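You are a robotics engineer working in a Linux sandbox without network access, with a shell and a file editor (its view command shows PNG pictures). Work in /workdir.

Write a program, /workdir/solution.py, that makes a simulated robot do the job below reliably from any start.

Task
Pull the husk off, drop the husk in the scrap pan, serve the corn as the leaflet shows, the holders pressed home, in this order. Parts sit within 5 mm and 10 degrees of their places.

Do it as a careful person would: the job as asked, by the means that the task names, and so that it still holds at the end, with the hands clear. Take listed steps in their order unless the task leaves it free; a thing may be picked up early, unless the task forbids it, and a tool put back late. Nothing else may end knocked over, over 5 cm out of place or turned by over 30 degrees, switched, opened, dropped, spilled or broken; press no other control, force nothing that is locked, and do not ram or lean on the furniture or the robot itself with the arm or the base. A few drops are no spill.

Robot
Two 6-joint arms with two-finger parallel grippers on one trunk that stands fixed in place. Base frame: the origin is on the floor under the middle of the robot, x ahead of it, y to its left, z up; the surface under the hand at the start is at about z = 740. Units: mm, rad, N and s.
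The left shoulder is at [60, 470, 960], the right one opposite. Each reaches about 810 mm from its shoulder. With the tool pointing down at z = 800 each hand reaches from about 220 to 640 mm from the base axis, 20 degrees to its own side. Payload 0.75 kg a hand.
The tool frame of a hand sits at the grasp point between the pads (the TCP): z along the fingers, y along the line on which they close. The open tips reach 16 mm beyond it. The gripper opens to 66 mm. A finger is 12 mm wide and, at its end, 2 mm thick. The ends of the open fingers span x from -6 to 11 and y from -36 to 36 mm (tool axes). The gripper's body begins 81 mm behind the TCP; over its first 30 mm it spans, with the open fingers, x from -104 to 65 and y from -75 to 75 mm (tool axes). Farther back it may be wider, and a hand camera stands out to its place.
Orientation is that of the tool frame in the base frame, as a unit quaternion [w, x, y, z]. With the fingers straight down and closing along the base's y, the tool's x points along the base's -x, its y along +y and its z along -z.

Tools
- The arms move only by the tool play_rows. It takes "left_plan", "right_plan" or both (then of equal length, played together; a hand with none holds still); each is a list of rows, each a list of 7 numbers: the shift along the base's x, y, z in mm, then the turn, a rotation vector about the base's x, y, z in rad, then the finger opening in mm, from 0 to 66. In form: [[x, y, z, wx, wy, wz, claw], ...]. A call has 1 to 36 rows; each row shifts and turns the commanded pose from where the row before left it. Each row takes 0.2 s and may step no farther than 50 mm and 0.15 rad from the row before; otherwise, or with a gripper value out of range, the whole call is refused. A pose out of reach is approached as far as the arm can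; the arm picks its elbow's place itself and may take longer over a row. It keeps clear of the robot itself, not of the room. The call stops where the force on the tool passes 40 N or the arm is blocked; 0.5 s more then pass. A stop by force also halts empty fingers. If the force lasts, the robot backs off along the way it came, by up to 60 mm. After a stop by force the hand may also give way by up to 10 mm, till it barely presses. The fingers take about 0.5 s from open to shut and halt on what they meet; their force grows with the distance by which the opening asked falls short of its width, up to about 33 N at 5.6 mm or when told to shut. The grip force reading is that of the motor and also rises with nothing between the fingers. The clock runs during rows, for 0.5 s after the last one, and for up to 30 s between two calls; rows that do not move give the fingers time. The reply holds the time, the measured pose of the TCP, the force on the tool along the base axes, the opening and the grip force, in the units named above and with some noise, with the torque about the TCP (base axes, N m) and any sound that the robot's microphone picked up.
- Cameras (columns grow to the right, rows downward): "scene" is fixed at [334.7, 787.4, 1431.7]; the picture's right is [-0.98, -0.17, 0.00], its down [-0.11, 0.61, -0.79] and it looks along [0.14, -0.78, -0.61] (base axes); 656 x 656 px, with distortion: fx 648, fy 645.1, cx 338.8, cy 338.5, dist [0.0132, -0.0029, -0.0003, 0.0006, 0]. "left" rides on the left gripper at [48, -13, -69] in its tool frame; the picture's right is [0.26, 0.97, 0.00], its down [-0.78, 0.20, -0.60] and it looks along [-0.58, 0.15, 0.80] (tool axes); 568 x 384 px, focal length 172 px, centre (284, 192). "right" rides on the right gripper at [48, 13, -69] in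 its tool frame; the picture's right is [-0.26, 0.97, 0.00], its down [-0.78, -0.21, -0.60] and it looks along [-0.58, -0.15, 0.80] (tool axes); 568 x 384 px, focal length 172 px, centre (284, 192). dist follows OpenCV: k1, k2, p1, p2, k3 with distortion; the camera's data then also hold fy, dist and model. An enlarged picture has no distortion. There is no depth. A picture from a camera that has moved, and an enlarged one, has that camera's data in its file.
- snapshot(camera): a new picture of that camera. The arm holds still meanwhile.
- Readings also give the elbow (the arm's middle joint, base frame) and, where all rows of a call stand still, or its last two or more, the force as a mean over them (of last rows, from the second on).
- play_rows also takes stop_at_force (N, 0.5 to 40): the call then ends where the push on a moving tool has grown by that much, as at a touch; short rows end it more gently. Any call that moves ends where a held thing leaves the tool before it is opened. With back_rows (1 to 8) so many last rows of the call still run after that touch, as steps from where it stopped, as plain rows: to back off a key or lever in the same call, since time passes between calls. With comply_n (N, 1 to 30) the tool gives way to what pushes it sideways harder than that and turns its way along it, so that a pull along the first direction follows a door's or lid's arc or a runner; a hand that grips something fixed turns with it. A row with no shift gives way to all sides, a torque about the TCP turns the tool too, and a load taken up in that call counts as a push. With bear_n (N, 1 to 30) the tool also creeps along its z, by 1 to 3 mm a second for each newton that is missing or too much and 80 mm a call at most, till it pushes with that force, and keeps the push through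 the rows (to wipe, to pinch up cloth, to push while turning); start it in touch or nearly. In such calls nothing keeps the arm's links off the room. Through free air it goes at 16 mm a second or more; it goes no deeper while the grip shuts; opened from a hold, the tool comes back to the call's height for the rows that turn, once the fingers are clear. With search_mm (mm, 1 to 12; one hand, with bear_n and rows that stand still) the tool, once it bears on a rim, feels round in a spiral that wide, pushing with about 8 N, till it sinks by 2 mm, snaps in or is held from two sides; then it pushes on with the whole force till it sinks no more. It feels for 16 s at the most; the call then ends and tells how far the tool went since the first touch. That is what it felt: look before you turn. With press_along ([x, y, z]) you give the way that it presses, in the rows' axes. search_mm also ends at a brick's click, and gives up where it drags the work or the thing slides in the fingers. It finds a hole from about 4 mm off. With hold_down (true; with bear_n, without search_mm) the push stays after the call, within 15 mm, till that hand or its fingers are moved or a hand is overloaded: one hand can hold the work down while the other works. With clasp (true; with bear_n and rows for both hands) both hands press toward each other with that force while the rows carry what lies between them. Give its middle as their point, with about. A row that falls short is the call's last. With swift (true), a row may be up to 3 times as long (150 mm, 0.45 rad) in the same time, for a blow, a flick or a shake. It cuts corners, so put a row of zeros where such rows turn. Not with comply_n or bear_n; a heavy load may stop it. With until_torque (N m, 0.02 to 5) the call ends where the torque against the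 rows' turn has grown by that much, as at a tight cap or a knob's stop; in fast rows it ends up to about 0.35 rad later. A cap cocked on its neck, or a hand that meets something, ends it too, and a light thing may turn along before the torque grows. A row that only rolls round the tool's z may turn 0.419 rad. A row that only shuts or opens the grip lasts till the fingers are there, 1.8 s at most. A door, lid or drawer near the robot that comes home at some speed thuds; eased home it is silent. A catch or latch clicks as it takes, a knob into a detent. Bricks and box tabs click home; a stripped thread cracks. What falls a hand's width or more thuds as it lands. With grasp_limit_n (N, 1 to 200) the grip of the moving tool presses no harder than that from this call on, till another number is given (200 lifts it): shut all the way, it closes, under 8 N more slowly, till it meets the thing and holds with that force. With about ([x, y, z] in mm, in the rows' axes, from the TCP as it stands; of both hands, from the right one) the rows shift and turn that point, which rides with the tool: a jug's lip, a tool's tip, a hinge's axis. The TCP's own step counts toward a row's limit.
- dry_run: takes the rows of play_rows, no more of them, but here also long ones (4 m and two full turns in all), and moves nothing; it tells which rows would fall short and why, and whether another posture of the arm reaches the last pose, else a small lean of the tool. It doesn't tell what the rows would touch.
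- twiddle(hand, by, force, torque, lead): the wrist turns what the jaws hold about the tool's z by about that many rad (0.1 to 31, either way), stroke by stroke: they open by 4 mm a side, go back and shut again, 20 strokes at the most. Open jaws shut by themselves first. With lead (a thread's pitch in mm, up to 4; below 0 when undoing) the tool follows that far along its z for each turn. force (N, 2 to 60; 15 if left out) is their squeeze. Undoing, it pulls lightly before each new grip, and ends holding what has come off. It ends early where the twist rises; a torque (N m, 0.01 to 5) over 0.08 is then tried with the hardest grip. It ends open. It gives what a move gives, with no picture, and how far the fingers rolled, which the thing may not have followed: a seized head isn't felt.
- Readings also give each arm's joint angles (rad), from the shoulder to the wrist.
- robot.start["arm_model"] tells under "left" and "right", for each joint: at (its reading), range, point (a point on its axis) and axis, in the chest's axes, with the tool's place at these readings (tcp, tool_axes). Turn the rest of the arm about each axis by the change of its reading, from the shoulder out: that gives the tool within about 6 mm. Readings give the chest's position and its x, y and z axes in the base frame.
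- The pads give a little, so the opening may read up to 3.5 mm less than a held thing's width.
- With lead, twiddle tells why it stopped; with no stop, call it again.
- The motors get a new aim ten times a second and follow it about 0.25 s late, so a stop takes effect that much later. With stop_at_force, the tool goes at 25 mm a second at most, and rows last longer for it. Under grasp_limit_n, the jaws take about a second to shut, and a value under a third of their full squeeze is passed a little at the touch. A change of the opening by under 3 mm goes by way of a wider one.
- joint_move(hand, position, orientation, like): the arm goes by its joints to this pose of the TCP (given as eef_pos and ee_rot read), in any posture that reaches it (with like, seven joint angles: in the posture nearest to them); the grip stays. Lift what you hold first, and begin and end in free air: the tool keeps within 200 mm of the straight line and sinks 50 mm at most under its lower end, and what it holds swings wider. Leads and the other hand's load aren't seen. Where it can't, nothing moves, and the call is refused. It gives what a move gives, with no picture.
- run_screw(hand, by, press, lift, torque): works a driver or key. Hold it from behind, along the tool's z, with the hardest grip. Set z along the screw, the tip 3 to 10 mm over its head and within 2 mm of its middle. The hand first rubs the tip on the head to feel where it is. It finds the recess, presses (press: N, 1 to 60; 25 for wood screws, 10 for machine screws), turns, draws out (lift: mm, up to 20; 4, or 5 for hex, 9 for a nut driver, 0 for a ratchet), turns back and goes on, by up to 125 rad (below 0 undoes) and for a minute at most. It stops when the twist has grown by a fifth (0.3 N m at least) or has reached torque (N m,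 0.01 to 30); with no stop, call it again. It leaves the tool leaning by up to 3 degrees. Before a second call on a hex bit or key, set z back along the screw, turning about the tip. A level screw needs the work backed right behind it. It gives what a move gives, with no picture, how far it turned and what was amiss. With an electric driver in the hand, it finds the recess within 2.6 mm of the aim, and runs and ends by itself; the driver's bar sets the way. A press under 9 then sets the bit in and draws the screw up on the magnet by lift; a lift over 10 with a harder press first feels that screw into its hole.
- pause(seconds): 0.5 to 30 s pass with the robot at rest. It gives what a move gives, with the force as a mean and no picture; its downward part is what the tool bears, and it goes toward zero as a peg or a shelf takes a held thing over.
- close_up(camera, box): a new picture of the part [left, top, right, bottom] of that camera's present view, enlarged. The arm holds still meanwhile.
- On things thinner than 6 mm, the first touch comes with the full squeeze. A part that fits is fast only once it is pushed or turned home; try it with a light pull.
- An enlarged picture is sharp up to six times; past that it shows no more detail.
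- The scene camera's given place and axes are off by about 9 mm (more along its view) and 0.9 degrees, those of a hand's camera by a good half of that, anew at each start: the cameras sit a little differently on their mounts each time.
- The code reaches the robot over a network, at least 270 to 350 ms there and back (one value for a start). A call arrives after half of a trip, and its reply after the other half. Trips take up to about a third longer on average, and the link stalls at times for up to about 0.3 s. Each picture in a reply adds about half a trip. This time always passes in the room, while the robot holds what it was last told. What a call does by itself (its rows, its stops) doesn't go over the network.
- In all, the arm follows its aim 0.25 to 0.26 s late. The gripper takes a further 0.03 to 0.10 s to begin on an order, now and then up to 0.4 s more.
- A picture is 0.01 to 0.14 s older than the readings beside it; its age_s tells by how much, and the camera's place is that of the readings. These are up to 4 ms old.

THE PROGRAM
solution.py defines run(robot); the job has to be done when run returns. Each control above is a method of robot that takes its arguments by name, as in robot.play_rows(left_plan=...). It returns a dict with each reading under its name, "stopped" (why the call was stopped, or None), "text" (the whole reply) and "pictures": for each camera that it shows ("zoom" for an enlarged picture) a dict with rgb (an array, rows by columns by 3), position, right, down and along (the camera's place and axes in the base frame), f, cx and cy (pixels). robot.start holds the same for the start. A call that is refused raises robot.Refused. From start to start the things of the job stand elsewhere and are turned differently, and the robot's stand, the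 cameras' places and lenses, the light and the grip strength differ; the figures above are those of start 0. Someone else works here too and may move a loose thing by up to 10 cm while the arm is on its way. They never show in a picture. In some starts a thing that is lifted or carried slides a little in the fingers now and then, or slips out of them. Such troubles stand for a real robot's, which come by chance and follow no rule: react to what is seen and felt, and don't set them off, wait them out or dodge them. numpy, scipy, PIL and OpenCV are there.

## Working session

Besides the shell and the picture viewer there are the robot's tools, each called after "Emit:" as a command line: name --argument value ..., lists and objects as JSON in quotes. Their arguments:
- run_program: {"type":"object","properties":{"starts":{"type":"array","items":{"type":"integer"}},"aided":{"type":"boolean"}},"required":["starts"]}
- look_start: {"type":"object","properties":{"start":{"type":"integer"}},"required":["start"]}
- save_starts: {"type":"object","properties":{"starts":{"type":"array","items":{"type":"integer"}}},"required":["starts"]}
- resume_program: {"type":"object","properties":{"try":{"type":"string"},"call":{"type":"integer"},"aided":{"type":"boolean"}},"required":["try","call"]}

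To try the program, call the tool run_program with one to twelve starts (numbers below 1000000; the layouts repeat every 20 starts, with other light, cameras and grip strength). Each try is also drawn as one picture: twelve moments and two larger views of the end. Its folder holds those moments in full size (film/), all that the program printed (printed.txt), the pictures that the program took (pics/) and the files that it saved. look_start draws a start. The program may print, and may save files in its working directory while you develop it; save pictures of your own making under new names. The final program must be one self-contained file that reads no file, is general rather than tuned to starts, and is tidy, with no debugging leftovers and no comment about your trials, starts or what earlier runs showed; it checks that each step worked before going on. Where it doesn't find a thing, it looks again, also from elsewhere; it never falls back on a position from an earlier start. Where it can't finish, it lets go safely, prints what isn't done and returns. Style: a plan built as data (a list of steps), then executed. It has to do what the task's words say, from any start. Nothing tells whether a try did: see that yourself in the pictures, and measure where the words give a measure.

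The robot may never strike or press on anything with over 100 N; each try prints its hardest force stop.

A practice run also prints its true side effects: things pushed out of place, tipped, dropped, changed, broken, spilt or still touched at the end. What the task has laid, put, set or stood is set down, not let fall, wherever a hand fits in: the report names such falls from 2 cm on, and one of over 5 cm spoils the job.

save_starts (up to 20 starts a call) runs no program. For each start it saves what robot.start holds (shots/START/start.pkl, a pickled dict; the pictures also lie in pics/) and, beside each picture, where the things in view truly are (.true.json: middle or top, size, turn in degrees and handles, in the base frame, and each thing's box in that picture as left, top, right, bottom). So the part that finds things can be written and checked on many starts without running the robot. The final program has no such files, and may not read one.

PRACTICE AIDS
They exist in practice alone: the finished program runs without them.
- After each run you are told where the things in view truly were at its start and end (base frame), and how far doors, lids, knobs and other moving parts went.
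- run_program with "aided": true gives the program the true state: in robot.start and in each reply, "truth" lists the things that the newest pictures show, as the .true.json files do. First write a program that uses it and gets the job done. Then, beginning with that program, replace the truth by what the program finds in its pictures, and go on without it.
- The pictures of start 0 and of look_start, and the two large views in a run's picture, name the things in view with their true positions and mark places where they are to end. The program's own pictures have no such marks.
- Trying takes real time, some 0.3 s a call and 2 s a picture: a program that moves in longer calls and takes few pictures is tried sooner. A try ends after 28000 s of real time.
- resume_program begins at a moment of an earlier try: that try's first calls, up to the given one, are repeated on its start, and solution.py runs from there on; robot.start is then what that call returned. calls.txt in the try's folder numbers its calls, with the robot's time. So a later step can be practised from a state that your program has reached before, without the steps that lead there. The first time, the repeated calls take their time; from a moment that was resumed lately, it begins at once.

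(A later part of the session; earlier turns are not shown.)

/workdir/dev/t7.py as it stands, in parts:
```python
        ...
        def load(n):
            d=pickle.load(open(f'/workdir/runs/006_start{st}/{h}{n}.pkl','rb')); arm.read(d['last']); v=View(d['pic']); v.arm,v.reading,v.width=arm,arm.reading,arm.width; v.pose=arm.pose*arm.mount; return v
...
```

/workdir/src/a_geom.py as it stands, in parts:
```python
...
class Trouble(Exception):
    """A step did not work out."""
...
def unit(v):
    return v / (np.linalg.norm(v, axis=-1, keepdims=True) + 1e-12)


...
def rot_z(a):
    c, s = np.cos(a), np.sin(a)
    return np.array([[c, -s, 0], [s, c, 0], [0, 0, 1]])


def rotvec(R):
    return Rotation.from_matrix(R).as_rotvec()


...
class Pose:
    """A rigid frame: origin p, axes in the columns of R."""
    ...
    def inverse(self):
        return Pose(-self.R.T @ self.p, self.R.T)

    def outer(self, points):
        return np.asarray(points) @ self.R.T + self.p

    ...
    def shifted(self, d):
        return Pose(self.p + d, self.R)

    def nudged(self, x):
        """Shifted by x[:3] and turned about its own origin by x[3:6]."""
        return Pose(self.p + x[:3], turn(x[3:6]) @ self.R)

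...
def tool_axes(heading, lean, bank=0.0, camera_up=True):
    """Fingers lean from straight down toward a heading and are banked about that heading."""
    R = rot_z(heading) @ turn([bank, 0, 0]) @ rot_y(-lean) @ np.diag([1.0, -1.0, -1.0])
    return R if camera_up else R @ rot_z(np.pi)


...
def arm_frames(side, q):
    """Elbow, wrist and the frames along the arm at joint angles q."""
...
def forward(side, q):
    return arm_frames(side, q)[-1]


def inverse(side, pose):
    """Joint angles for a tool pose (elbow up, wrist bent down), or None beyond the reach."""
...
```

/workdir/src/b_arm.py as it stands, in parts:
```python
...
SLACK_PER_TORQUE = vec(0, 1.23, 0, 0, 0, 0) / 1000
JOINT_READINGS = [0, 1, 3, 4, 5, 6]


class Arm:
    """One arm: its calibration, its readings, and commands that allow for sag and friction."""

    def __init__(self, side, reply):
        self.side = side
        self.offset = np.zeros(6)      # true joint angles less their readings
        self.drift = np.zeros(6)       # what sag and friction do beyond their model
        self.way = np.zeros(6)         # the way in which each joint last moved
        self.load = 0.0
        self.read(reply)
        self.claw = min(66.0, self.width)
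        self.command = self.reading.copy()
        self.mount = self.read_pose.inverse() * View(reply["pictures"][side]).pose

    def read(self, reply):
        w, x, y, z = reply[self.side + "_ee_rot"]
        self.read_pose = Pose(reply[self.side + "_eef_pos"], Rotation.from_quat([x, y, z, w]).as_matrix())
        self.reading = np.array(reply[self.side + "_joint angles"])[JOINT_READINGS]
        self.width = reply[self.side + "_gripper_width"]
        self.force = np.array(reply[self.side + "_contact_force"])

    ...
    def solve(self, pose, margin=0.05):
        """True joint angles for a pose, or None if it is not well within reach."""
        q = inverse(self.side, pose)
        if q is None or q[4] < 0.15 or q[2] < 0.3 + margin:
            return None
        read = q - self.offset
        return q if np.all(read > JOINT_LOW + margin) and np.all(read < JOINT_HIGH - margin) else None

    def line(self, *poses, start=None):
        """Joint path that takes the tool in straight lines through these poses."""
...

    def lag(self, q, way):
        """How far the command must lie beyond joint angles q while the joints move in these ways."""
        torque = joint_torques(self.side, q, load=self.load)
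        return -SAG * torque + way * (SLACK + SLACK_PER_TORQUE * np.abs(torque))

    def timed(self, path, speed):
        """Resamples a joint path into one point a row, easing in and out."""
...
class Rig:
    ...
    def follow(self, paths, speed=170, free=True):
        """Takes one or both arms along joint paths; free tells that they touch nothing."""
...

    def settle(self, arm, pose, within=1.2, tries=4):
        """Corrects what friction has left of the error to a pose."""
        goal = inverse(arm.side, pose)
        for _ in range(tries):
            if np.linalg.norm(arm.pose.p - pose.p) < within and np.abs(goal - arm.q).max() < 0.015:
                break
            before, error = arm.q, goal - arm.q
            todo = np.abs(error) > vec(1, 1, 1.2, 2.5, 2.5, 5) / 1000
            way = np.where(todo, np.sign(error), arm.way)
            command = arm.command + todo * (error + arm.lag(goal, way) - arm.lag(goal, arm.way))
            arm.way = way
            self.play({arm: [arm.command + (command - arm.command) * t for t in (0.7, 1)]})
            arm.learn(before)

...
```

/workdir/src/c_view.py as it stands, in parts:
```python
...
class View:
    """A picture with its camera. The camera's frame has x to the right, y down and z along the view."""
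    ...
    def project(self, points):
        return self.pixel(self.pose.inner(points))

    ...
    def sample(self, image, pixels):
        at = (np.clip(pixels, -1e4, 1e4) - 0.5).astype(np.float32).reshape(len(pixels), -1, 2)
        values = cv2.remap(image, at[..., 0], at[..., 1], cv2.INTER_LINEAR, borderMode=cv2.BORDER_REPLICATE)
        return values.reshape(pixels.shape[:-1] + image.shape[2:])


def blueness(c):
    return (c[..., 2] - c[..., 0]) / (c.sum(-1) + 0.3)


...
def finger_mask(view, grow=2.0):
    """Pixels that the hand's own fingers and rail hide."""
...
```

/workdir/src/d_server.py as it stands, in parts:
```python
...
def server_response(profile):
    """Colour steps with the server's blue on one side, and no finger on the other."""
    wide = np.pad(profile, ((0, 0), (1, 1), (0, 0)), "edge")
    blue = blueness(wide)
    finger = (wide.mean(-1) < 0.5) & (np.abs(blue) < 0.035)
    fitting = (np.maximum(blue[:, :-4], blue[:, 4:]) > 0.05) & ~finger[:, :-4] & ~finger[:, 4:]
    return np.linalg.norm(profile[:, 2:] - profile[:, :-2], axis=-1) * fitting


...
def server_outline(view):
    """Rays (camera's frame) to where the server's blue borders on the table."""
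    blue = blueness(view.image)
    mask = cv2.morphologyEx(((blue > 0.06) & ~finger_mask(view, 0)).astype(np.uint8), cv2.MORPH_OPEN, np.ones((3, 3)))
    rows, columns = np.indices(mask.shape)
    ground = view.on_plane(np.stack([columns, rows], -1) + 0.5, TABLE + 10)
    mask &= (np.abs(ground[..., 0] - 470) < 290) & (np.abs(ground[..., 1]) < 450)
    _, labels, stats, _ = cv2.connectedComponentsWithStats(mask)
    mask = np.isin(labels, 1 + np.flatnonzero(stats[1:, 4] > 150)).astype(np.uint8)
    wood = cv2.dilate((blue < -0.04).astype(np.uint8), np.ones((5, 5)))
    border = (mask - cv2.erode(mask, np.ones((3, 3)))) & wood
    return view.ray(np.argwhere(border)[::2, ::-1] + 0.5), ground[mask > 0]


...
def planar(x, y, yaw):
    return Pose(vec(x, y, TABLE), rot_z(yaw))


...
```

View /workdir/start0/pics/000_scene.png

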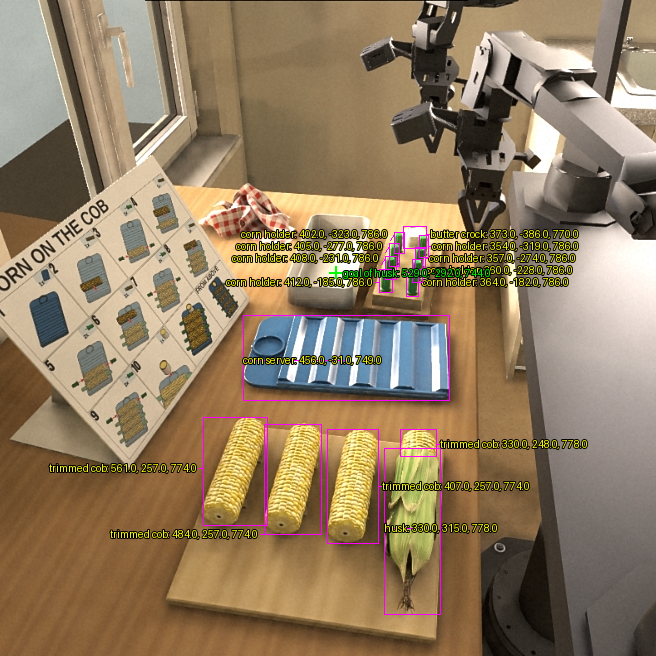

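```bash
cd /workdir; cat shots/0/pics/000_scene.true.json | head -c 4500; echo; cat dev/base0.py dev/e3.py; cat runs/006_start0/calls.txt | head -5
```

```text
{"time_s": 0.0, "things": [{"name": "husk", "centre": [330.0, 315.0, 778.0], "size": [53.0, 53.0, 204.0], "yaw": -91.0, "tilt": 90, "foot_top_z": [752.0, 805.0], "box": [384, 448, 440, 614]}, {"name": "scrap pan inside", "top": [529.0, -292.0, 744.0], "size": [260.0, 112.0], "yaw": 90.0}, {"name": "corn server", "centre": [456.0, -31.0, 749.0], "size": [184.0, 324.0, 18.0], "yaw": -87.0, "tilt": 0, "foot_top_z": [740.0, 758.0], "box": [243, 315, 449, 400]}, {"name": "trimmed cob", "centre": [330.0, 248.0, 778.0], "size": [44.0, 44.0, 150.0], "yaw": 91.0, "tilt": 90, "foot_top_z": [756.0, 800.0], "box": [400, 429, 436, 456]}, {"name": "trimmed cob", "centre": [407.0, 257.0, 774.0], "size": [44.0, 44.0, 150.0], "yaw": -95.0, "tilt": 90, "foot_top_z": [752.0, 796.0], "box": [327, 429, 378, 543]}, {"name": "trimmed cob", "centre": [484.0, 257.0, 774.0], "size": [44.0, 44.0, 150.0], "yaw": -95.0, "tilt": 90, "foot_top_z": [752.0, 796.0], "box": [264, 424, 321, 534]}, {"name": "trimmed cob", "centre": [561.0, 257.0, 774.0], "size": [44.0, 44.0, 150.0], "yaw": -96.0, "tilt": 90, "foot_top_z": [752.0, 796.0], "box": [203, 417, 267, 525]}, {"name": "butter crock", "centre": [373.0, -386.0, 770.0], "size": [44.0, 44.0, 36.0], "yaw": -94.0, "tilt": 0, "foot_top_z": [752.0, 788.0], "box": [403, 226, 426, 248]}, {"name": "corn holder", "centre": [364.0, -182.0, 786.0], "size": [22.0, 22.0, 60.0], "yaw": -94.0, "tilt": 0, "foot_top_z": [756.0, 816.0], "box": [406, 272, 418, 296]}, {"name": "corn holder", "centre": [360.0, -228.0, 786.0], "size": [22.0, 22.0, 60.0], "yaw": -94.0, "tilt": 0, "foot_top_z": [756.0, 816.0], "box":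 [412, 259, 422, 282]}, {"name": "corn holder", "centre": [357.0, -274.0, 786.0], "size": [22.0, 22.0, 60.0], "yaw": -94.0, "tilt": 0, "foot_top_z": [756.0, 816.0], "box": [415, 247, 425, 269]}, {"name": "corn holder", "centre": [354.0, -319.0, 786.0], "size": [22.0, 22.0, 60.0], "yaw": -94.0, "tilt": 0, "foot_top_z": [756.0, 816.0], "box": [419, 235, 428, 257]}, {"name": "corn holder", "centre": [412.0, -185.0, 786.0], "size": [22.0, 22.0, 60.0], "yaw": -94.0, "tilt": 0, "foot_top_z": [756.0, 816.0], "box": [379, 269, 392, 292]}, {"name": "corn holder", "centre": [408.0, -231.0, 786.0], "size": [22.0, 22.0, 60.0], "yaw": -94.0, "tilt": 0, "foot_top_z": [756.0, 816.0], "box": [385, 256, 396, 279]}, {"name": "corn holder", "centre": [405.0, -277.0, 786.0], "size": [22.0, 22.0, 60.0], "yaw": -94.0, "tilt": 0, "foot_top_z": [756.0, 816.0], "box": [389, 243, 399, 266]}, {"name": "corn holder", "centre": [402.0, -323.0, 786.0], "size": [22.0, 22.0, 60.0], "yaw": -94.0, "tilt": 0, "foot_top_z": [756.0, 816.0], "box": [394, 232, 404, 253]}]}
import numpy as np, cv2, pickle, time
from scipy.spatial.transform import Rotation as Rot
A=lambda *a: np.array(a,float)
def rv(v): return Rot.from_rotvec(np.asarray(v,float)).as_matrix()
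def Rx(a): return rv([a,0,0])
def Ry(a): return rv([0,a,0])
def Rz(a): return rv([0,0,a])
def logR(R): return Rot.from_matrix(R).as_rotvec()
def q2R(q): return Rot.from_quat([q[1],q[2],q[3],q[0]]).as_matrix()
def R2q(R):
    q=Rot.from_matrix(R).as_quat(); return [float(q[3]),float(q[0]),float(q[1]),float(q[2])]
D=np.pi/180
DOWN=Ry(np.pi)
SH={'left':A(60,470,960),'right':A(60,-470,960)}
SG={'left':-1,'right':1}
LIM=np.array([[-3.054,3.054],[-1.815,1.221],[0,0],[0.035,3.106],[-3.054,3.054],[-1.832,2.199],[-3.054,3.054]])
def fk(h,q):
    s=SG[h]
    R1=Rz(s*q[0]); e=SH[h]+R1@Ry(q[1])@A(59.55,0,300)
    R3=R1@Ry(q[1]+q[3]); w=e+R3@A(0,0,300)
    R=R3@Rz(s*q[4])@Ry(q[5])@Rz(s*q[6])
    return w+R@A(0,0,199.7),R,e,w
def ik(h,p,R):
    s=SG[h]; w=p-R[:,2]*199.7-SH[h]
    a=np.arctan2(w[1],w[0]); r=np.hypot(w[0],w[1]); d=np.linalg.norm(w)
    L1=np.hypot(59.55,300); off=np.arctan2(59.55,300)
    if d>L1+300: return []
    al=np.arccos((L1**2+d*d-300**2)/(2*L1*d)); be=np.arccos((L1**2+300**2-d*d)/(2*L1*300))
    t1=np.arctan2(r,w[2])-al; t2=t1+np.pi-be
    M=(Rz(a)@Ry(t2)).T@R
    out=[]
    for sg in (1,-1):
        q6=sg*np.arccos(np.clip(M[2,2],-1,1))
        q5=np.arctan2(sg*M[1,2],sg*M[0,2]); q7=np.arctan2(sg*M[2,1],-sg*M[2,0])
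        q=A(s*a,t1-off,0,t2-t1+off,s*q5,q6,s*q7)
        if np.all(q>=LIM[:,0]-1e-9) and np.all(q<=LIM[:,1]+1e-9): out.append(q)
    return out
class Bot:
    def __init__(s,robot):
        s.r=robot; s.last=robot.start; s.cmd={}; s.grip={}; s.log=[]
        for h in SH:
            s.cmd[h]=s.pose(h); s.grip[h]=min(66.,s.last[h+'_gripper_width'])
    def pose(s,h): return A(*s.last[h+'_eef_pos']),q2R(s.last[h+'_ee_rot'])
    def rows(s,h,rows,**k):
        r=s.r.play_rows(**{h+'_plan':[[float(x) for x in row] for row in rows]},**k); s.last=r
        p,R=s.cmd[h]
        for row in rows: p=p+A(*row[:3]); R=rv(row[3:6])@R
        s.cmd[h]=(p,R); s.grip[h]=rows[-1][6]
        if r['stopped']: print('STOP',r['stopped'])
        return r
    def move(s,h,p=None,R=None,grip=None,step=30,astep=0.12,hold=0,**k):
        p0,R0=s.cmd[h]; p=p0 if p is None else np.asarray(p,float); R=R0 if R is None else R
        g=s.grip[h] if grip is None else grip
        w=logR(R@R0.T); n=int(max(1,np.ceil(np.linalg.norm(p-p0)/step),np.ceil(np.linalg.norm(w)/astep)))
        rows=[[*(p-p0)/n,*w/n,g]]*n+[[0,0,0,0,0,0,g]]*hold
        while rows:
            r=s.rows(h,rows[:36],**k); rows=rows[36:]
            if r['stopped']: break
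        return r
    def show(s,h,tag=''):
        p,R=s.pose(h); pc,Rc=s.cmd[h]
        print(tag,h[0],'t',s.last['clock'],'pos',p.round(1),'err',(p-pc).round(1),(logR(R@Rc.T)/D).round(1),'F',s.last[h+'_contact_force'],'w',s.last[h+'_gripper_width'],s.last[h+'_gripper_force'])
    def pic(s,name,cam,box=None):
        r=s.r.snapshot(camera=cam) if box is None else s.r.close_up(camera=cam,box=[int(b) for b in box])
        p=r['pictures'][cam if box is None else 'zoom']
        cv2.imwrite(name+'.png',p['rgb'][:,:,::-1])
        pickle.dump(dict(pic=p,last={k:v for k,v in s.last.items() if k not in('pictures','arm_model')},reply={k:v for k,v in r.items() if k!='pictures'}),open(name+'.pkl','wb'))
        s.truth=r.get('truth')
        return p
def proj(c,P):
    P=np.asarray(P,float)-c['position']; z=P@c['along']
    return np.stack([c['cx']+c['f']*(P@c['right'])/z,c['cy']+c.get('fy',c['f'])*(P@c['down'])/z],-1)
def tool(heading,tilt,roll=0):
    """fingers lean toward heading by tilt; camera on the upper side (roll 0)"""
    return Rz(heading)@Ry(-tilt)@Rx(np.pi)@Rz(roll)
def jmove(b,h,p,R):
    qs=ik(h,p,R); q0=A(*b.last[h+'_joint angles'])
    q=min(qs,key=lambda q:abs(q[4])+.3*abs(q[6]))
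    b.last=b.r.joint_move(hand=h,position=[float(x) for x in p],orientation=R2q(R),like=[float(x) for x in q]); b.cmd[h]=(p,R)
    return b.last
CAM={'left':(A(48,-13,-69),np.array([[.26,.97,0],[-.78,.2,-.6],[-.58,.15,.8]]).T),'right':(A(48,13,-69),np.array([[-.26,.97,0],[-.78,-.21,-.6],[-.58,-.15,.8]]).T)}
def qrows(h,q0,q1,g):
    n=2
    while True:
        P=[fk(h,q0+(q1-q0)*t)[:2] for t in np.linspace(0,1,n)]
        rows=[[*(b[0]-a[0]),*logR(b[1]@a[1].T),g] for a,b in zip(P,P[1:])]
        if all(np.linalg.norm(r[:3])<35 and np.linalg.norm(r[3:6])<.14 for r in rows): return rows
        n+=1
def views(h):
    s=SG[h]; rng=np.random.default_rng(5+s); out=[]
    while len(out)<14:
        R=tool(rng.uniform(-180,180)*D,rng.uniform(0,60)*D,rng.uniform(-180,180)*D)
        d=R@CAM[h][1]@A(0,-.4,1); d/=np.linalg.norm(d)
        if d[2]>-.6: continue
        p=A(445,0,750)-d*rng.uniform(220,290)-R@CAM[h][0]
        qs=[q for q in ik(h,p,R) if q[5]>.35 and abs(q[4])<2.3 and abs(q[6])<2.9 and q[1]<1.1 and q[3]>.5]
        if not qs or p[2]<885 or p[0]>500 or (p+R@A(-105,0,-105))[2]<890 or fk(h,qs[0])[3][2]<930: continue
        out.append(qs[0])
    return sorted(out,key=lambda q:q[6])
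def run(robot):
    b=Bot(robot); t0=time.time(); log=[]; qc={}
    def rec(h,tag): log.append((h,tag,qc[h].copy(),{k:v for k,v in b.last.items() if k.startswith(h) or k=='clock'}))
    def qmove(h,q):
        rows=qrows(h,qc[h],q,b.grip[h]); qc[h]=q
        while rows: b.rows(h,rows[:36]); rows=rows[36:]
    park={h:ik(h,A(330,-SG[h]*330,1000),tool(SG[h]*90*D,20*D))[0] for h in SH}
    for h in SH:
        jmove(b,h,*fk(h,park[h])[:2]); qc[h]=park[h]; print(b.last['clock'])
    for h in SH:
        for k,q in enumerate(views(h)):
            mid=(q+qc[h])/2; p,R,_,_=fk(h,mid); m=[a for a in ik(h,A(min(p[0],420),p[1],max(p[2],960)),R) if a[5]>0]
            if m: qmove(h,m[0])
            qmove(h,q); rec(h,'pose'); b.pic(f'{h}{k}',h)
        qmove(h,park[h])
        qmove(h,ik(h,A(400,-SG[h]*10,860),tool(SG[h]*90*D,35*D))[0])
        for g in(66,40,17):
            b.move(h,grip=g,hold=3); b.pic(f'{h}f{g}',h,[194,100,374,222])
        b.move(h,grip=66); qmove(h,park[h])
    for x,z in((330,880),(510,860)):
        q0={h:ik(h,A(x,-SG[h]*140,z),tool(SG[h]*90*D,20*D))[0] for h in SH}
        for h in SH: qmove(h,q0[h]); rec(h,'id0')
        for d in[40,3,3,-10,-10,-10,-10,-10,-3,-3,10,10,10,10,3,3,0,0]:
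            pl={}
            for h in SH:
                q=qc[h]+d*1e-3*A(1,1,0,-1,1,1,1); pl[h+'_plan']=[list(map(float,r)) for r in qrows(h,qc[h],q,66)[:]]; qc[h]=q; b.cmd[h]=fk(h,q)[:2]
            b.last=robot.play_rows(**pl)
            for h in SH: rec(h,'id')
    pickle.dump(log,open('log.pkl','wb'))
1 2.1 s joint_move
2 3.9 s joint_move
3 8.2 s play_rows
4 12.5 s play_rows
5 12.8 s snapshot
```

```bash
cd /workdir; cat > dev/t8.py <<'E'
import pickle,glob,time,json
exec(''.join(open(f).read() for f in sorted(glob.glob('/workdir/src/[a-d]_*.py'))))
np.set_printoptions(precision=3,suppress=True,linewidth=200)
ims=[]
for st in range(20):
    s=pickle.load(open(f'/workdir/shots/{st}/start.pkl','rb')); v=View(s['pictures']['scene'])
    T=[t for t in json.load(open(f'/workdir/shots/{st}/pics/000_scene.true.json'))['things'] if t['name']=='corn server'][0]
    P=planar(*T['centre'][:2],(T['yaw']+90)*DEG)
    g=np.stack(np.meshgrid(np.arange(-140,140,4),np.arange(-70,70,4),[12]),-1).reshape(-1,3)
    c=v.sample(v.image,v.project(P.outer(g))); w=v.sample(v.image,v.project(P.outer(g*[1,.2,0]+[0,135,0])))
    r,gr=server_outline(v)
    print(st,np.percentile(blueness(c),[5,25,50,75,95]),np.percentile(blueness(w),[5,50,95]),np.median(c,0),np.median(w,0),len(r))
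    ims.append(v.rgb[190:630,180:500])
cv2.imwrite('dev/m1.png',np.vstack([np.hstack(ims[i*5:i*5+5]) for i in range(4)])[::1,::1,::-1])
E
python3 dev/t8.py
```

```text
0 [0.001 0.029 0.069 0.083 0.09 ] [-0.124 -0.117 -0.112] [0.648 0.759 0.833] [0.852 0.731 0.567] 7
1 [-0.041  0.081  0.092  0.102  0.122] [-0.155 -0.103 -0.079] [0.461 0.552 0.642] [0.651 0.583 0.44 ] 82
2 [0.055 0.079 0.087 0.092 0.104] [-0.166 -0.099 -0.078] [0.59  0.715 0.803] [0.888 0.811 0.615] 3
3 [-0.104 -0.063  0.027  0.054  0.073] [-0.134 -0.101 -0.006] [0.677 0.69  0.695] [0.701 0.608 0.479] 2
4 [-0.033  0.012  0.074  0.093  0.1  ] [-0.112 -0.107 -0.102] [0.52  0.622 0.707] [0.721 0.619 0.492] 25
5 [0.003 0.016 0.038 0.075 0.092] [-0.157 -0.103 -0.077] [0.698 0.763 0.838] [0.736 0.673 0.499] 4
6 [0.    0.031 0.045 0.059 0.078] [-0.145 -0.104 -0.067] [0.748 0.801 0.871] [0.837 0.77  0.588] 0
7 [-0.094 -0.028  0.084  0.102  0.109] [-0.113 -0.105 -0.065] [0.501 0.607 0.655] [0.745 0.647 0.513] 38
8 [-0.085  0.033  0.053  0.069  0.105] [-0.171 -0.096 -0.072] [0.615 0.688 0.762] [0.779 0.746 0.535] 6
9 [0.    0.029 0.054 0.069 0.079] [-0.123 -0.105 -0.073] [0.679 0.755 0.82 ] [0.805 0.751 0.542] 0
10 [-0.087  0.025  0.049  0.073  0.089] [-0.102 -0.096 -0.09 ] [0.664 0.712 0.792] [0.644 0.56  0.454] 1
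11 [0.067 0.081 0.089 0.098 0.114] [-0.115 -0.099 -0.093] [0.445 0.535 0.61 ] [0.65  0.568 0.456] 64
12 [-0.118 -0.079  0.005  0.027  0.051] [-0.156 -0.117 -0.069] [0.746 0.693 0.724] [0.816 0.752 0.53 ] 0
13 [-0.02  -0.018  0.085  0.121  0.14 ] [-0.133 -0.085 -0.047] [0.466 0.556 0.659] [0.709 0.654 0.498] 25
14 [-0.045  0.006  0.028  0.055  0.078] [-0.114 -0.11  -0.105] [0.815 0.859 0.929] [0.838 0.712 0.57 ] 0
15 [-0.016  0.004  0.027  0.042  0.08 ] [-0.124 -0.101 -0.059] [0.835 0.864 0.923] [0.793 0.693 0.557] 2
16 [0.    0.04  0.075 0.082 0.088] [-0.15  -0.113 -0.076] [0.586 0.671 0.76 ] [0.801 0.724 0.529] 9
17 [-0.019 -0.015  0.042  0.098  0.105] [-0.122 -0.113 -0.018] [0.502 0.512 0.566] [0.621 0.529 0.456] 41
18 [0.003 0.01  0.035 0.051 0.086] [-0.139 -0.097 -0.057] [0.787 0.822 0.893] [0.755 0.699 0.535] 4
19 [-0.054 -0.051 -0.005  0.104  0.11 ] [-0.11  -0.104 -0.051] [0.467 0.453 0.462] [0.767 0.661 0.532] 34
```

View /workdir/dev/m1.png

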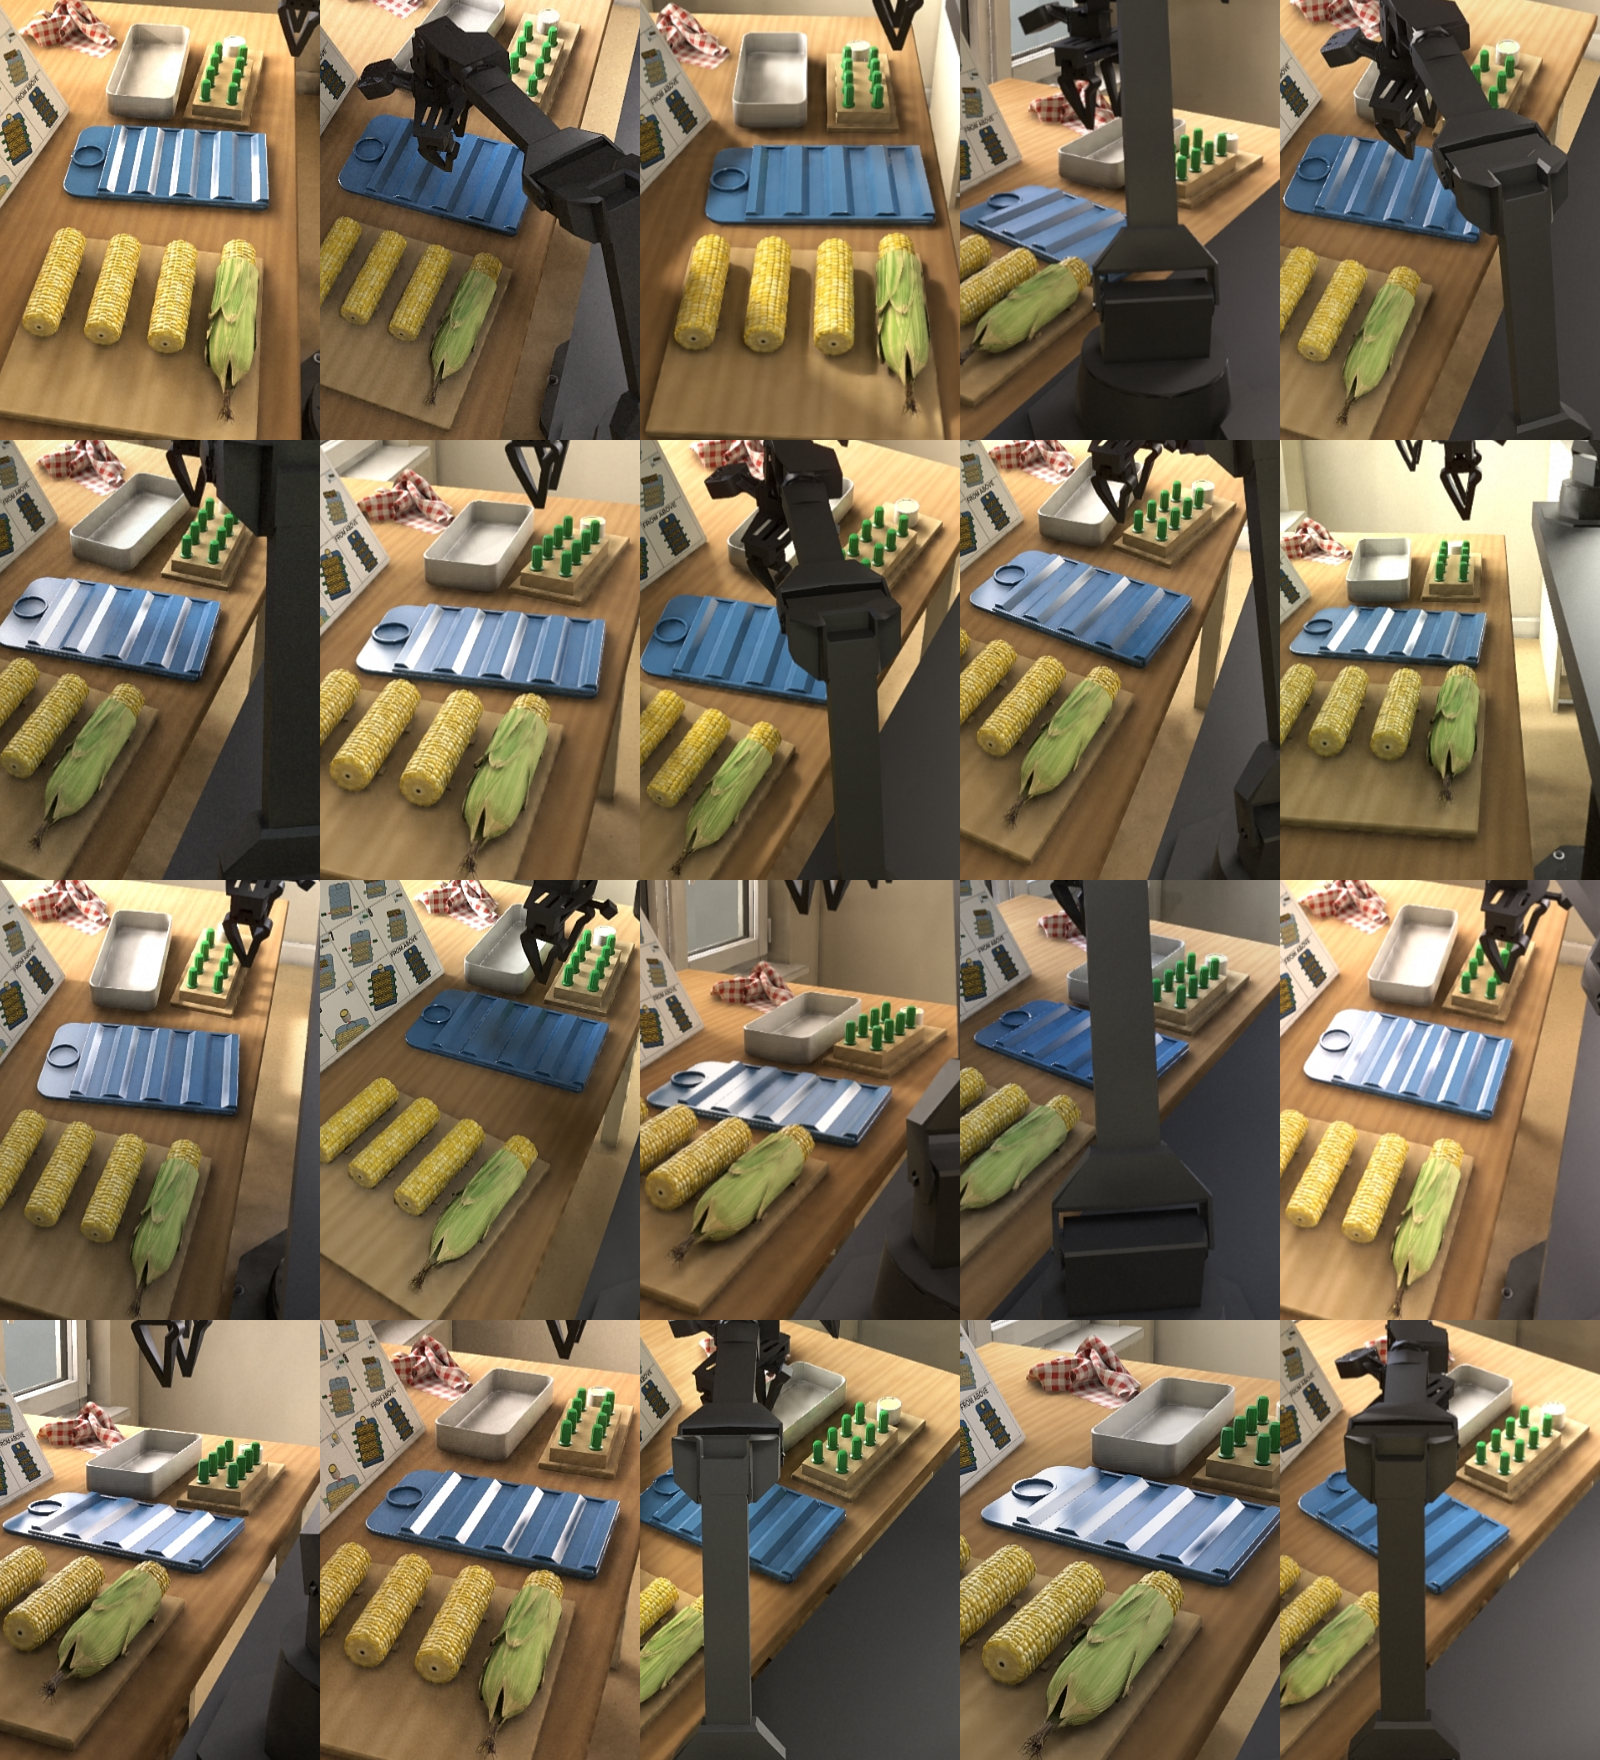

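```bash
cd /workdir; python3 - <<'E'
import re
s=open('src/d_server.py').read()
s=s.replace('''((blue > 0.06) & ~finger_mask(view, 0)).astype(np.uint8)''','''((blue > 0) & ~finger_mask(view, 0)).astype(np.uint8)''')
s=s.replace('''    _, labels, stats, _ = cv2.connectedComponentsWithStats(mask)
    mask = np.isin(labels, 1 + np.flatnonzero(stats[1:, 4] > 150)).astype(np.uint8)
    wood = cv2.dilate((blue < -0.04).astype(np.uint8), np.ones((5, 5)))''','''    labels = cv2.connectedComponents(mask)[1]
    deep_blue = np.bincount(labels.ravel(), ((blue > 0.05) * mask).ravel())
    mask = (deep_blue > 60)[labels].astype(np.uint8)
    wood = cv2.dilate((blue < -0.055).astype(np.uint8), np.ones((7, 7)))''')
s=s.replace("> 0.05) & ~finger[","> 0.02) & ~finger[")
open('src/d_server.py','w').write(s)
E
python3 dev/t7.py
```

```text
0 (array([ 8.56, -5.95]), np.float64(1.2), np.float64(0.81), 599) 0.2
1 (array([ 21.97, -27.16]), np.float64(0.7), np.float64(0.55), 407) 0.2
2 (array([  1.17, -24.81]), np.float64(0.2), np.float64(0.6), 448) 0.2
3 (array([  4.23, -14.17]), np.float64(-0.0), np.float64(0.42), 260) 0.2
4 (array([ 17.47, -11.55]), np.float64(1.1), np.float64(0.58), 431) 0.2
5 (array([ 16.84, -30.44]), np.float64(0.3), np.float64(0.64), 473) 0.2
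6 (array([  1.13, -22.57]), np.float64(-0.3), np.float64(0.72), 524) 0.2
7 (array([15.66, -3.73]), np.float64(-0.1), np.float64(0.56), 420) 0.2
8 (array([  8.81, -33.82]), np.float64(0.5), np.float64(0.58), 433) 0.2
9 (array([-11.96, -20.33]), np.float64(-0.6), np.float64(0.64), 465) 0.2
10 (array([-13.94,  -3.58]), np.float64(-0.6), np.float64(0.79), 584) 0.2
11 (array([ 3.02, -5.88]), np.float64(-0.7), np.float64(0.62), 460) 0.2
12 (array([-15.47, -20.15]), np.float64(-1.4), np.float64(0.41), 297) 0.2
13 (array([  8.69, -11.19]), np.float64(0.6), np.float64(0.44), 320) 0.2
14 (array([0.83, 5.02]), np.float64(-0.3), np.float64(0.69), 512) 0.2
15 (array([  7.26, -20.59]), np.float64(0.7), np.float64(0.47), 313) 0.2
16 (array([7.36, 2.53]), np.float64(1.1), np.float64(0.73), 530) 0.2
17 (array([27.12, 18.01]), np.float64(1.2), np.float64(0.52), 389) 0.2
18 (array([14.8 ,  0.45]), np.float64(-0.5), np.float64(0.51), 368) 0.2
19 None 0.2
left [ 3.64 -5.38 -8.44] [ 0.06 -0.04 -0.88]
right [ 0.86 -0.28 -6.15] [ 0.16 -0.08 -0.45]
0 [458.38 -30.67 740.  ] 2.9150873103422916 1.0150977382615929 [np.float64(0.8), np.float64(0.53), np.float64(0.63), np.float64(0.71), np.float64(0.81), np.float64(0.83), np.float64(0.76), np.float64(0.85)] [array([ 0.86,  0.79, -1.29, -2.97,  0.49, -1.28]), array([-0.17, -0.09,  0.22,  0.34, -1.22,  0.86])]
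left [-7.02  5.41  2.37] [-0.04 -0.05  0.07]
right [-1.43  5.06  5.28] [ 0.08  0.05 -0.26]
miss right 8
1 [452.51   9.28 740.  ] -3.1124265172635366 1.0704388699878415 [np.float64(0.83), np.float64(0.7), np.float64(0.74), np.float64(0.73), np.float64(0.78), np.float64(0.77), np.float64(0.83)] [array([-1.04,  0.05, -0.26,  2.46,  1.75,  1.41]), array([ 0.29,  0.01,  0.37, -1.46,  0.62, -0.28])]
left [  9.55   0.16 -17.88] [-0.13 -0.    0.56]
right [ 0.08 -0.61 -2.89] [ 0.04 -0.03  0.21]
miss right 13
2 [431.85  11.84 740.  ] 4.12198623692105 0.7152144956492564 [np.float64(0.68), np.float64(0.76), np.float64(0.81), np.float64(0.76), np.float64(0.81), np.float64(0.8), np.float64(0.74)] [array([-0.69,  0.33, -0.03, -0.67,  2.16, -0.48]), array([-0.17,  0.11, -0.3 ,  3.07, -1.72, -0.21])]
left [-8.46 -1.34  6.76] [ 0.04 -0.11 -0.45]
right [ 11.64   5.01 -17.79] [-0.05  0.01  0.17]
3 [445.85  14.63 740.  ] -9.419419347767281 0.7191280904619789 [np.float64(0.9), np.float64(0.71), np.float64(0.77), np.float64(0.83), np.float64(0.83), np.float64(0.79), np.float64(0.79), np.float64(0.82)] [array([-0.22,  0.02, -0.27,  1.71,  2.2 , -0.05]), array([ 1.1 , -0.17,  0.64, -2.67,  1.46,  0.11])]
```

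```bash
cd /workdir; cat > dev/lib.py <<'E'
import pickle,glob,time,json,sys
exec(''.join(open(f).read() for f in sorted(glob.glob('/workdir/src/[a-y]_*.py'))))
np.set_printoptions(precision=2,suppress=True,linewidth=200)
def start(st): return pickle.load(open(f'/workdir/shots/{st}/start.pkl','rb'))
def things(st): return json.load(open(f'/workdir/shots/{st}/pics/000_scene.true.json'))['things']
E
cat > dev/t9.py <<'E'
from lib import *
s=start(0); arm=Arm('right',s); M=arm.mount
rng=np.random.default_rng(0)
def pose_for(h,l,r,dist,c=vec(445,0,750)):
    R=tool_axes(h*DEG,l*DEG)@rot_z(r*DEG)
    d=R@M.R@unit(vec(0,-.35,1))
    return Pose(c-d*dist-R@M.p,R),d
def J(q,local):
    def f(x):
        P=forward('right',q+x[:6])
        if local: P=P*M.nudged(x[6:12])
        return (planar(445+x[12],x[13],x[14])).inverse()*P
    P0=f(np.zeros(15)); out=[]
    for e in np.eye(15):
        P=f(e*1e-5); out.append(np.r_[P.p-P0.p,rotvec(P.R@P0.R.T)]/1e-5)
    return np.array(out).T
C=[]
for h in range(-30,211,30):
  for l in (0,20,40,55):
    for r in (-90,-60,-30,0,30,60,90):
      for dist in (210,270):
        P,d=pose_for(h,l,r,dist); q=arm.solve(P,.12)
        if q is None or d[2]>-.65 or q[4]<.35 or abs(q[3])>1.6 or abs(q[5])>2.6: continue
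        if P.p[2]<870 or P.p[0]>500 or P.outer([-105,0,-105])[2]<880 or arm_frames('right',q)[3][2]<930: continue
        j=J(q,True)/vec(.5,.5,.5,.003,.003,.003)[:,None]; C.append(((h,l,r,dist),q,j.T@j,P))
print(len(C))
prior=np.diag(1/np.r_[vec(1.2,1.2,1.2,2.5,2.5,2.5)*DEG,.7,.7,.7,.003,.003,.005,50,50,.2]**2)
W=[Pose(vec(x,-130,770),tool_axes(90*DEG,20*DEG)) for x in(320,420,515)]+[Pose(vec(350,-250,804),tool_axes(-15*DEG,70*DEG,0,False)),Pose(vec(380,0,900),tool_axes(90*DEG,60*DEG)),Pose(vec(580,0,770),tool_axes(50*DEG,40*DEG))]
JW=[J(inverse('right',P),False)*vec(1,1,1,150,150,150)[:,None] for P in W]
def cost(S,det=False):
    K=np.linalg.inv(prior+sum(C[i][2] for i in S)); 
    if det: return [np.sqrt(np.diag(j@K@j.T)) for j in JW],np.sqrt(np.diag(K))[12:]
    return sum(np.trace(j@K@j.T) for j in JW)+K[12,12]+K[13,13]
for n in(3,4,5):
    S=list(rng.choice(len(C),n))
    for it in range(4):
        for k in range(n):
            S[k]=min(range(len(C)),key=lambda i:cost(S[:k]+[i]+S[k+1:]))
    print(n,cost(S)); 
    for i in S: print('  ',C[i][0],C[i][1],C[i][3].p)
    print(*cost(S,True)[0],cost(S,True)[1],sep='\n')
E
cd dev; python3 t9.py
```

```text
76
3 160.14290198253744
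   (-30, 40, 90, 270) [ 1.32  1.07  0.54 -0.68  1.71  0.23] [320.17  37.94 889.  ]
   (120, 55, -60, 270) [0.36 0.91 1.02 0.95 1.49 0.13] [ 497.14 -133.5   875.71]
   (30, 40, 0, 270) [ 1.07  0.31  1.84 -0.76  0.5  -2.01] [363.86 -56.09 913.14]
[0.43 0.52 0.36 0.21 0.37 0.74]
[0.44 0.42 0.42 0.22 0.37 0.73]
[0.41 0.46 0.48 0.25 0.37 0.73]
[0.5  0.63 0.47 0.73 0.47 0.45]
[0.49 0.52 0.7  0.38 0.68 0.54]
[0.41 0.51 0.59 0.38 0.45 0.6 ]
[9.5  7.79 0.02]
4 157.7501095405043
   (90, 20, 90, 270) [ 0.67  0.67  1.05  0.29  1.21 -2.54] [474.56 -71.88 924.08]
   (0, 55, -60, 270) [ 1.41  0.72  1.4  -1.09  1.15 -2.22] [303.32  21.59 875.71]
   (90, 55, -60, 270) [ 0.43  0.46  1.89  1.35  0.87 -0.04] [ 423.41 -141.68  875.71]
   (-30, 40, 90, 270) [ 1.32  1.07  0.54 -0.68  1.71  0.23] [320.17  37.94 889.  ]
[0.35 0.42 0.29 0.16 0.33 0.71]
[0.36 0.3  0.34 0.17 0.33 0.71]
[0.33 0.38 0.39 0.19 0.34 0.71]
[0.44 0.57 0.33 0.69 0.35 0.37]
[0.37 0.39 0.46 0.26 0.68 0.46]
[0.3  0.46 0.5  0.36 0.42 0.58]
[9.5  7.79 0.02]
5 156.74904369640382
   (0, 55, -60, 270) [ 1.41  0.72  1.4  -1.09  1.15 -2.22] [303.32  21.59 875.71]
   (90, 20, 90, 270) [ 0.67  0.67  1.05  0.29  1.21 -2.54] [474.56 -71.88 924.08]
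   (90, 55, -60, 270) [ 0.43  0.46  1.89  1.35  0.87 -0.04] [ 423.41 -141.68  875.71]
   (-30, 40, 90, 270) [ 1.32  1.07  0.54 -0.68  1.71  0.23] [320.17  37.94 889.  ]
   (120, 55, -60, 270) [0.36 0.91 1.02 0.95 1.49 0.13] [ 497.14 -133.5   875.71]
[0.31 0.39 0.26 0.14 0.31 0.7 ]
[0.32 0.28 0.3  0.15 0.31 0.7 ]
[0.3  0.3  0.35 0.16 0.31 0.7 ]
[0.36 0.51 0.3  0.69 0.33 0.35]
[0.32 0.37 0.42 0.23 0.65 0.44]
[0.27 0.34 0.45 0.34 0.4  0.57]
[9.5  7.78 0.02]
```

```bash
cd /workdir; python3 - <<'E'
s=open('src/b_arm.py').read()
s=s.replace('''JOINT_READINGS = [0, 1, 3, 4, 5, 6]
''','''JOINT_READINGS = [0, 1, 3, 4, 5, 6]
HAND_CORNERS = np.array([(x, s * y, z) for s in (-1, 1) for x, y, z in
                         [(3, 36, 16), (65, 35, -78), (-102, 25, -96), (-111, 25, -117), (25, 75, -81),
                          (-25, 75, -81), (45, 45, -210), (-45, 45, -210)]])
SAFE_Z = TABLE + 105      # nothing within reach on the table is as high
''')
s=s.replace('''        self.load = 0.0
''','''        self.load = 0.0
        self.cargo = np.zeros((0, 3))  # corners of what the hand holds, in its frame
''')
s=s.replace('''    def lag(self, q, way):''','''    def lowest(self, pose):
        return pose.outer(np.vstack([HAND_CORNERS, self.cargo]))[:, 2].min()

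    def raised(self, pose, floor=SAFE_Z):
        """The pose lifted until the hand clears the floor, and drawn in if it must be."""
        pose = pose.shifted(UP * max(0, floor - self.lowest(pose)))
        inward = unit((SHOULDER[self.side] - pose.p) * [1, 1, 0])
        for mm in range(0, 100, 4):
            if self.solve(pose.shifted(mm * inward), 0.02) is not None:
                return pose.shifted(mm * inward)
        raise Trouble(f"the {self.side} hand cannot pass over {pose.p.round()}")

    def route(self, pose, floor=SAFE_Z):
        """Joint path to a pose: straight up, over everything on the table, and straight down."""
        if self.solve(pose, 0.02) is None:
            raise Trouble(f"the {self.side} hand cannot reach {pose.p.round()}")
        path = self.line(self.raised(self.pose, floor))
        first, last = path[-1], inverse(self.side, self.raised(pose, floor))
        for q in np.linspace(first, last, int(np.abs(last - first).max() / 0.1) + 2)[1:]:
            path.append(inverse(self.side, self.raised(forward(self.side, q), floor)))
        return path + self.line(pose, start=last)[1:]

    def lag(self, q, way):''')
s=s.replace('''    def settle(self''','''    def go(self, arm, pose, speed=200):
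        self.follow({arm: arm.route(pose)}, speed)

    def settle(self''')
open('src/b_arm.py','w').write(s)
E
cat > dev/t10.py <<'E'
from lib import *
s=start(0)
for side in('left','right'):
  arm=Arm(side,s); M=arm.mount; m=1 if side=='right' else -1
  def pose_for(h,l,r,dist,c):
    R=tool_axes(m*h*DEG,l*DEG)@rot_z(m*r*DEG)
    d=R@M.R@unit(vec(0,-.35,1))
    return Pose(c-d*dist-R@M.p,R)
  for c in (vec(445,0,750),vec(465,35*m,750),vec(430,-35*m,750)):
    park=Pose(vec(330,-m*300,1000),tool_axes(m*60*DEG,20*DEG))
    seq=[park,pose_for(90,35,0,300,c),Pose(c+[-45,-10*m,110],tool_axes(m*90*DEG,35*DEG))]+[pose_for(*a,c) for a in((90,20,90,270),(30,40,0,270),(-30,40,90,270),(110,55,-60,270))]+[park]
    arm.reading=inverse(side,park)
    for P in seq[1:]:
        ok=arm.solve(P) is not None; P=arm.raised(P,820)
        path=arm.route(P,820); pts=arm.timed(path,200); arm.reading=path[-1]
        X=np.array([forward(side,q).outer(HAND_CORNERS) for q in pts])
        print(side,ok,P.p,len(pts),X.min((0,1)),X.max((0,1)),np.abs(np.diff(path,axis=0)).max().round(2))
E
cd dev; python3 t10.py
```

```text
left True [456.03  92.42 949.7 ] 9 [248.96  80.79 938.32] [ 531.03  426.01 1214.05] 0.1
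left True [400.  10. 860.] 6 [325.    -1.63 848.61] [ 525.65  238.79 1136.39] 0.09
left True [475.22  72.46 923.65] 43 [324.51 -19.76 844.39] [ 543.92  198.36 1136.38] 0.1
left True [364.76  56.37 913.41] 11 [195.51   6.91 887.26] [ 533.51  181.06 1134.54] 0.1
left True [319.49 -37.57 888.4 ] 24 [ 150.24 -180.91  853.  ] [ 410.61  171.27 1114.39] 0.1
left True [472.72 139.94 876.35] 21 [ 166.06 -173.63  819.77] [ 614.21  331.49 1076.01] 0.1
left True [ 330.  300. 1000.] 20 [233.97 107.32 849.55] [ 609.5   437.49 1212.73] 0.1
left True [476.03  57.42 949.7 ] 10 [249.18  45.79 938.32] [ 551.03  425.82 1218.5 ] 0.09
left True [420. -25. 860.] 6 [345.   -36.63 848.61] [ 545.54  203.92 1136.35] 0.09
left True [495.22  37.46 923.65] 43 [344.62 -55.46 844.47] [ 565.34  162.73 1136.38] 0.1
left True [384.76  21.37 913.41] 11 [215.51 -30.66 888.3 ] [ 554.16  145.2  1134.99] 0.1
left False [324.84 -44.13 888.4 ] 24 [ 155.58 -188.52  853.  ] [ 420.56  136.58 1112.37] 0.1
left True [492.72 104.94 876.35] 21 [ 171.66 -181.49  819.77] [ 634.21  296.49 1075.72] 0.1
left True [ 330.  300. 1000.] 20 [233.97  73.1  850.09] [ 629.82  437.49 1212.73] 0.1
left True [441.03 127.42 949.7 ] 8 [248.91 115.79 938.32] [ 516.03  426.67 1212.52] 0.09
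left True [385.  45. 860.] 6 [310.    33.37 848.61] [ 510.8   273.64 1136.43] 0.08
left True [460.22 107.46 923.65] 43 [309.45  14.94 844.5 ] [ 528.48  233.49 1136.38] 0.1
left True [349.76  91.37 913.41] 11 [180.51  42.53 886.99] [ 518.28  216.28 1134.31] 0.1
left True [304.49  -2.57 888.4 ] 24 [ 135.24 -145.88  853.  ] [ 389.88  207.38 1112.72] 0.1
left True [457.72 174.94 876.35] 21 [ 149.68 -137.62  819.77] [ 599.21  366.49 1076.31] 0.1
left True [ 330.  300. 1000.] 20 [233.97 141.36 849.05] [ 594.44  437.49 1212.73] 0.1
right True [455.28 -93.08 949.5 ] 9 [ 248.89 -426.04  938.11] [ 530.28  -81.45 1213.98] 0.09
right True [400. -10. 860.] 6 [ 325.   -239.39  848.61] [ 525.01    1.63 1136.21] 0.09
right True [474.56 -71.88 924.08] 43 [ 324.49 -197.88  844.46] [ 543.65   19.9  1136.81] 0.1
right True [363.86 -56.09 913.14] 11 [ 194.61 -180.49  887.47] [ 532.84   -6.59 1134.92] 0.1
right True [320.17  37.94 889.  ] 24 [ 150.91 -170.94  853.6 ] [ 410.92  181.3  1114.58] 0.1
right True [ 473.17 -140.53  875.71] 21 [ 166.81 -332.08  819.77] [ 614.66  174.02 1076.57] 0.1
right True [ 330. -300. 1000.] 20 [ 233.97 -437.49  848.93] [ 609.94 -107.88 1212.73] 0.1
right True [475.28 -58.08 949.5 ] 10 [ 249.13 -425.84  938.11] [ 550.28  -46.45 1218.33] 0.09
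right True [420.  25. 860.] 6 [ 345.   -204.51  848.61] [ 544.89   36.63 1136.17] 0.09
right True [494.56 -36.88 924.08] 43 [ 344.61 -162.24  844.54] [ 565.07   55.59 1136.81] 0.1
right True [383.86 -21.09 913.14] 11 [ 214.61 -144.79  888.51] [ 553.49   31.02 1135.37] 0.1
right False [325.49  44.51 889.  ] 24 [ 156.24 -136.17  853.6 ] [ 421.34  189.07 1112.72] 0.1
right True [ 493.17 -105.53  875.71] 21 [ 172.5  -297.08  819.77] [ 634.66  181.96 1076.28] 0.1
right True [ 330. -300. 1000.] 20 [ 233.97 -437.49  849.47] [ 630.26  -73.65 1212.73] 0.1
right True [ 440.28 -128.08  949.5 ] 8 [ 248.77 -426.76  938.11] [ 515.28 -116.45 1212.46] 0.09
right True [385. -45. 860.] 6 [ 310.   -274.24  848.61] [ 510.16  -33.37 1136.26] 0.08
right True [ 459.56 -106.88  924.08] 43 [ 309.43 -233.    844.57] [ 528.21  -14.8  1136.81] 0.1
right True [348.86 -91.09 913.14] 11 [ 179.61 -215.71  887.21] [ 517.61  -42.2  1134.69] 0.1
right True [305.17   2.94 889.  ] 24 [ 135.91 -207.09  853.6 ] [ 389.98  146.25 1112.81] 0.1
right True [ 458.17 -175.53  875.71] 21 [ 150.39 -367.08  819.78] [ 599.66  137.98 1076.87] 0.1
right True [ 330. -300. 1000.] 20 [ 233.97 -437.49  848.43] [ 594.89 -141.91 1212.73] 0.1
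```

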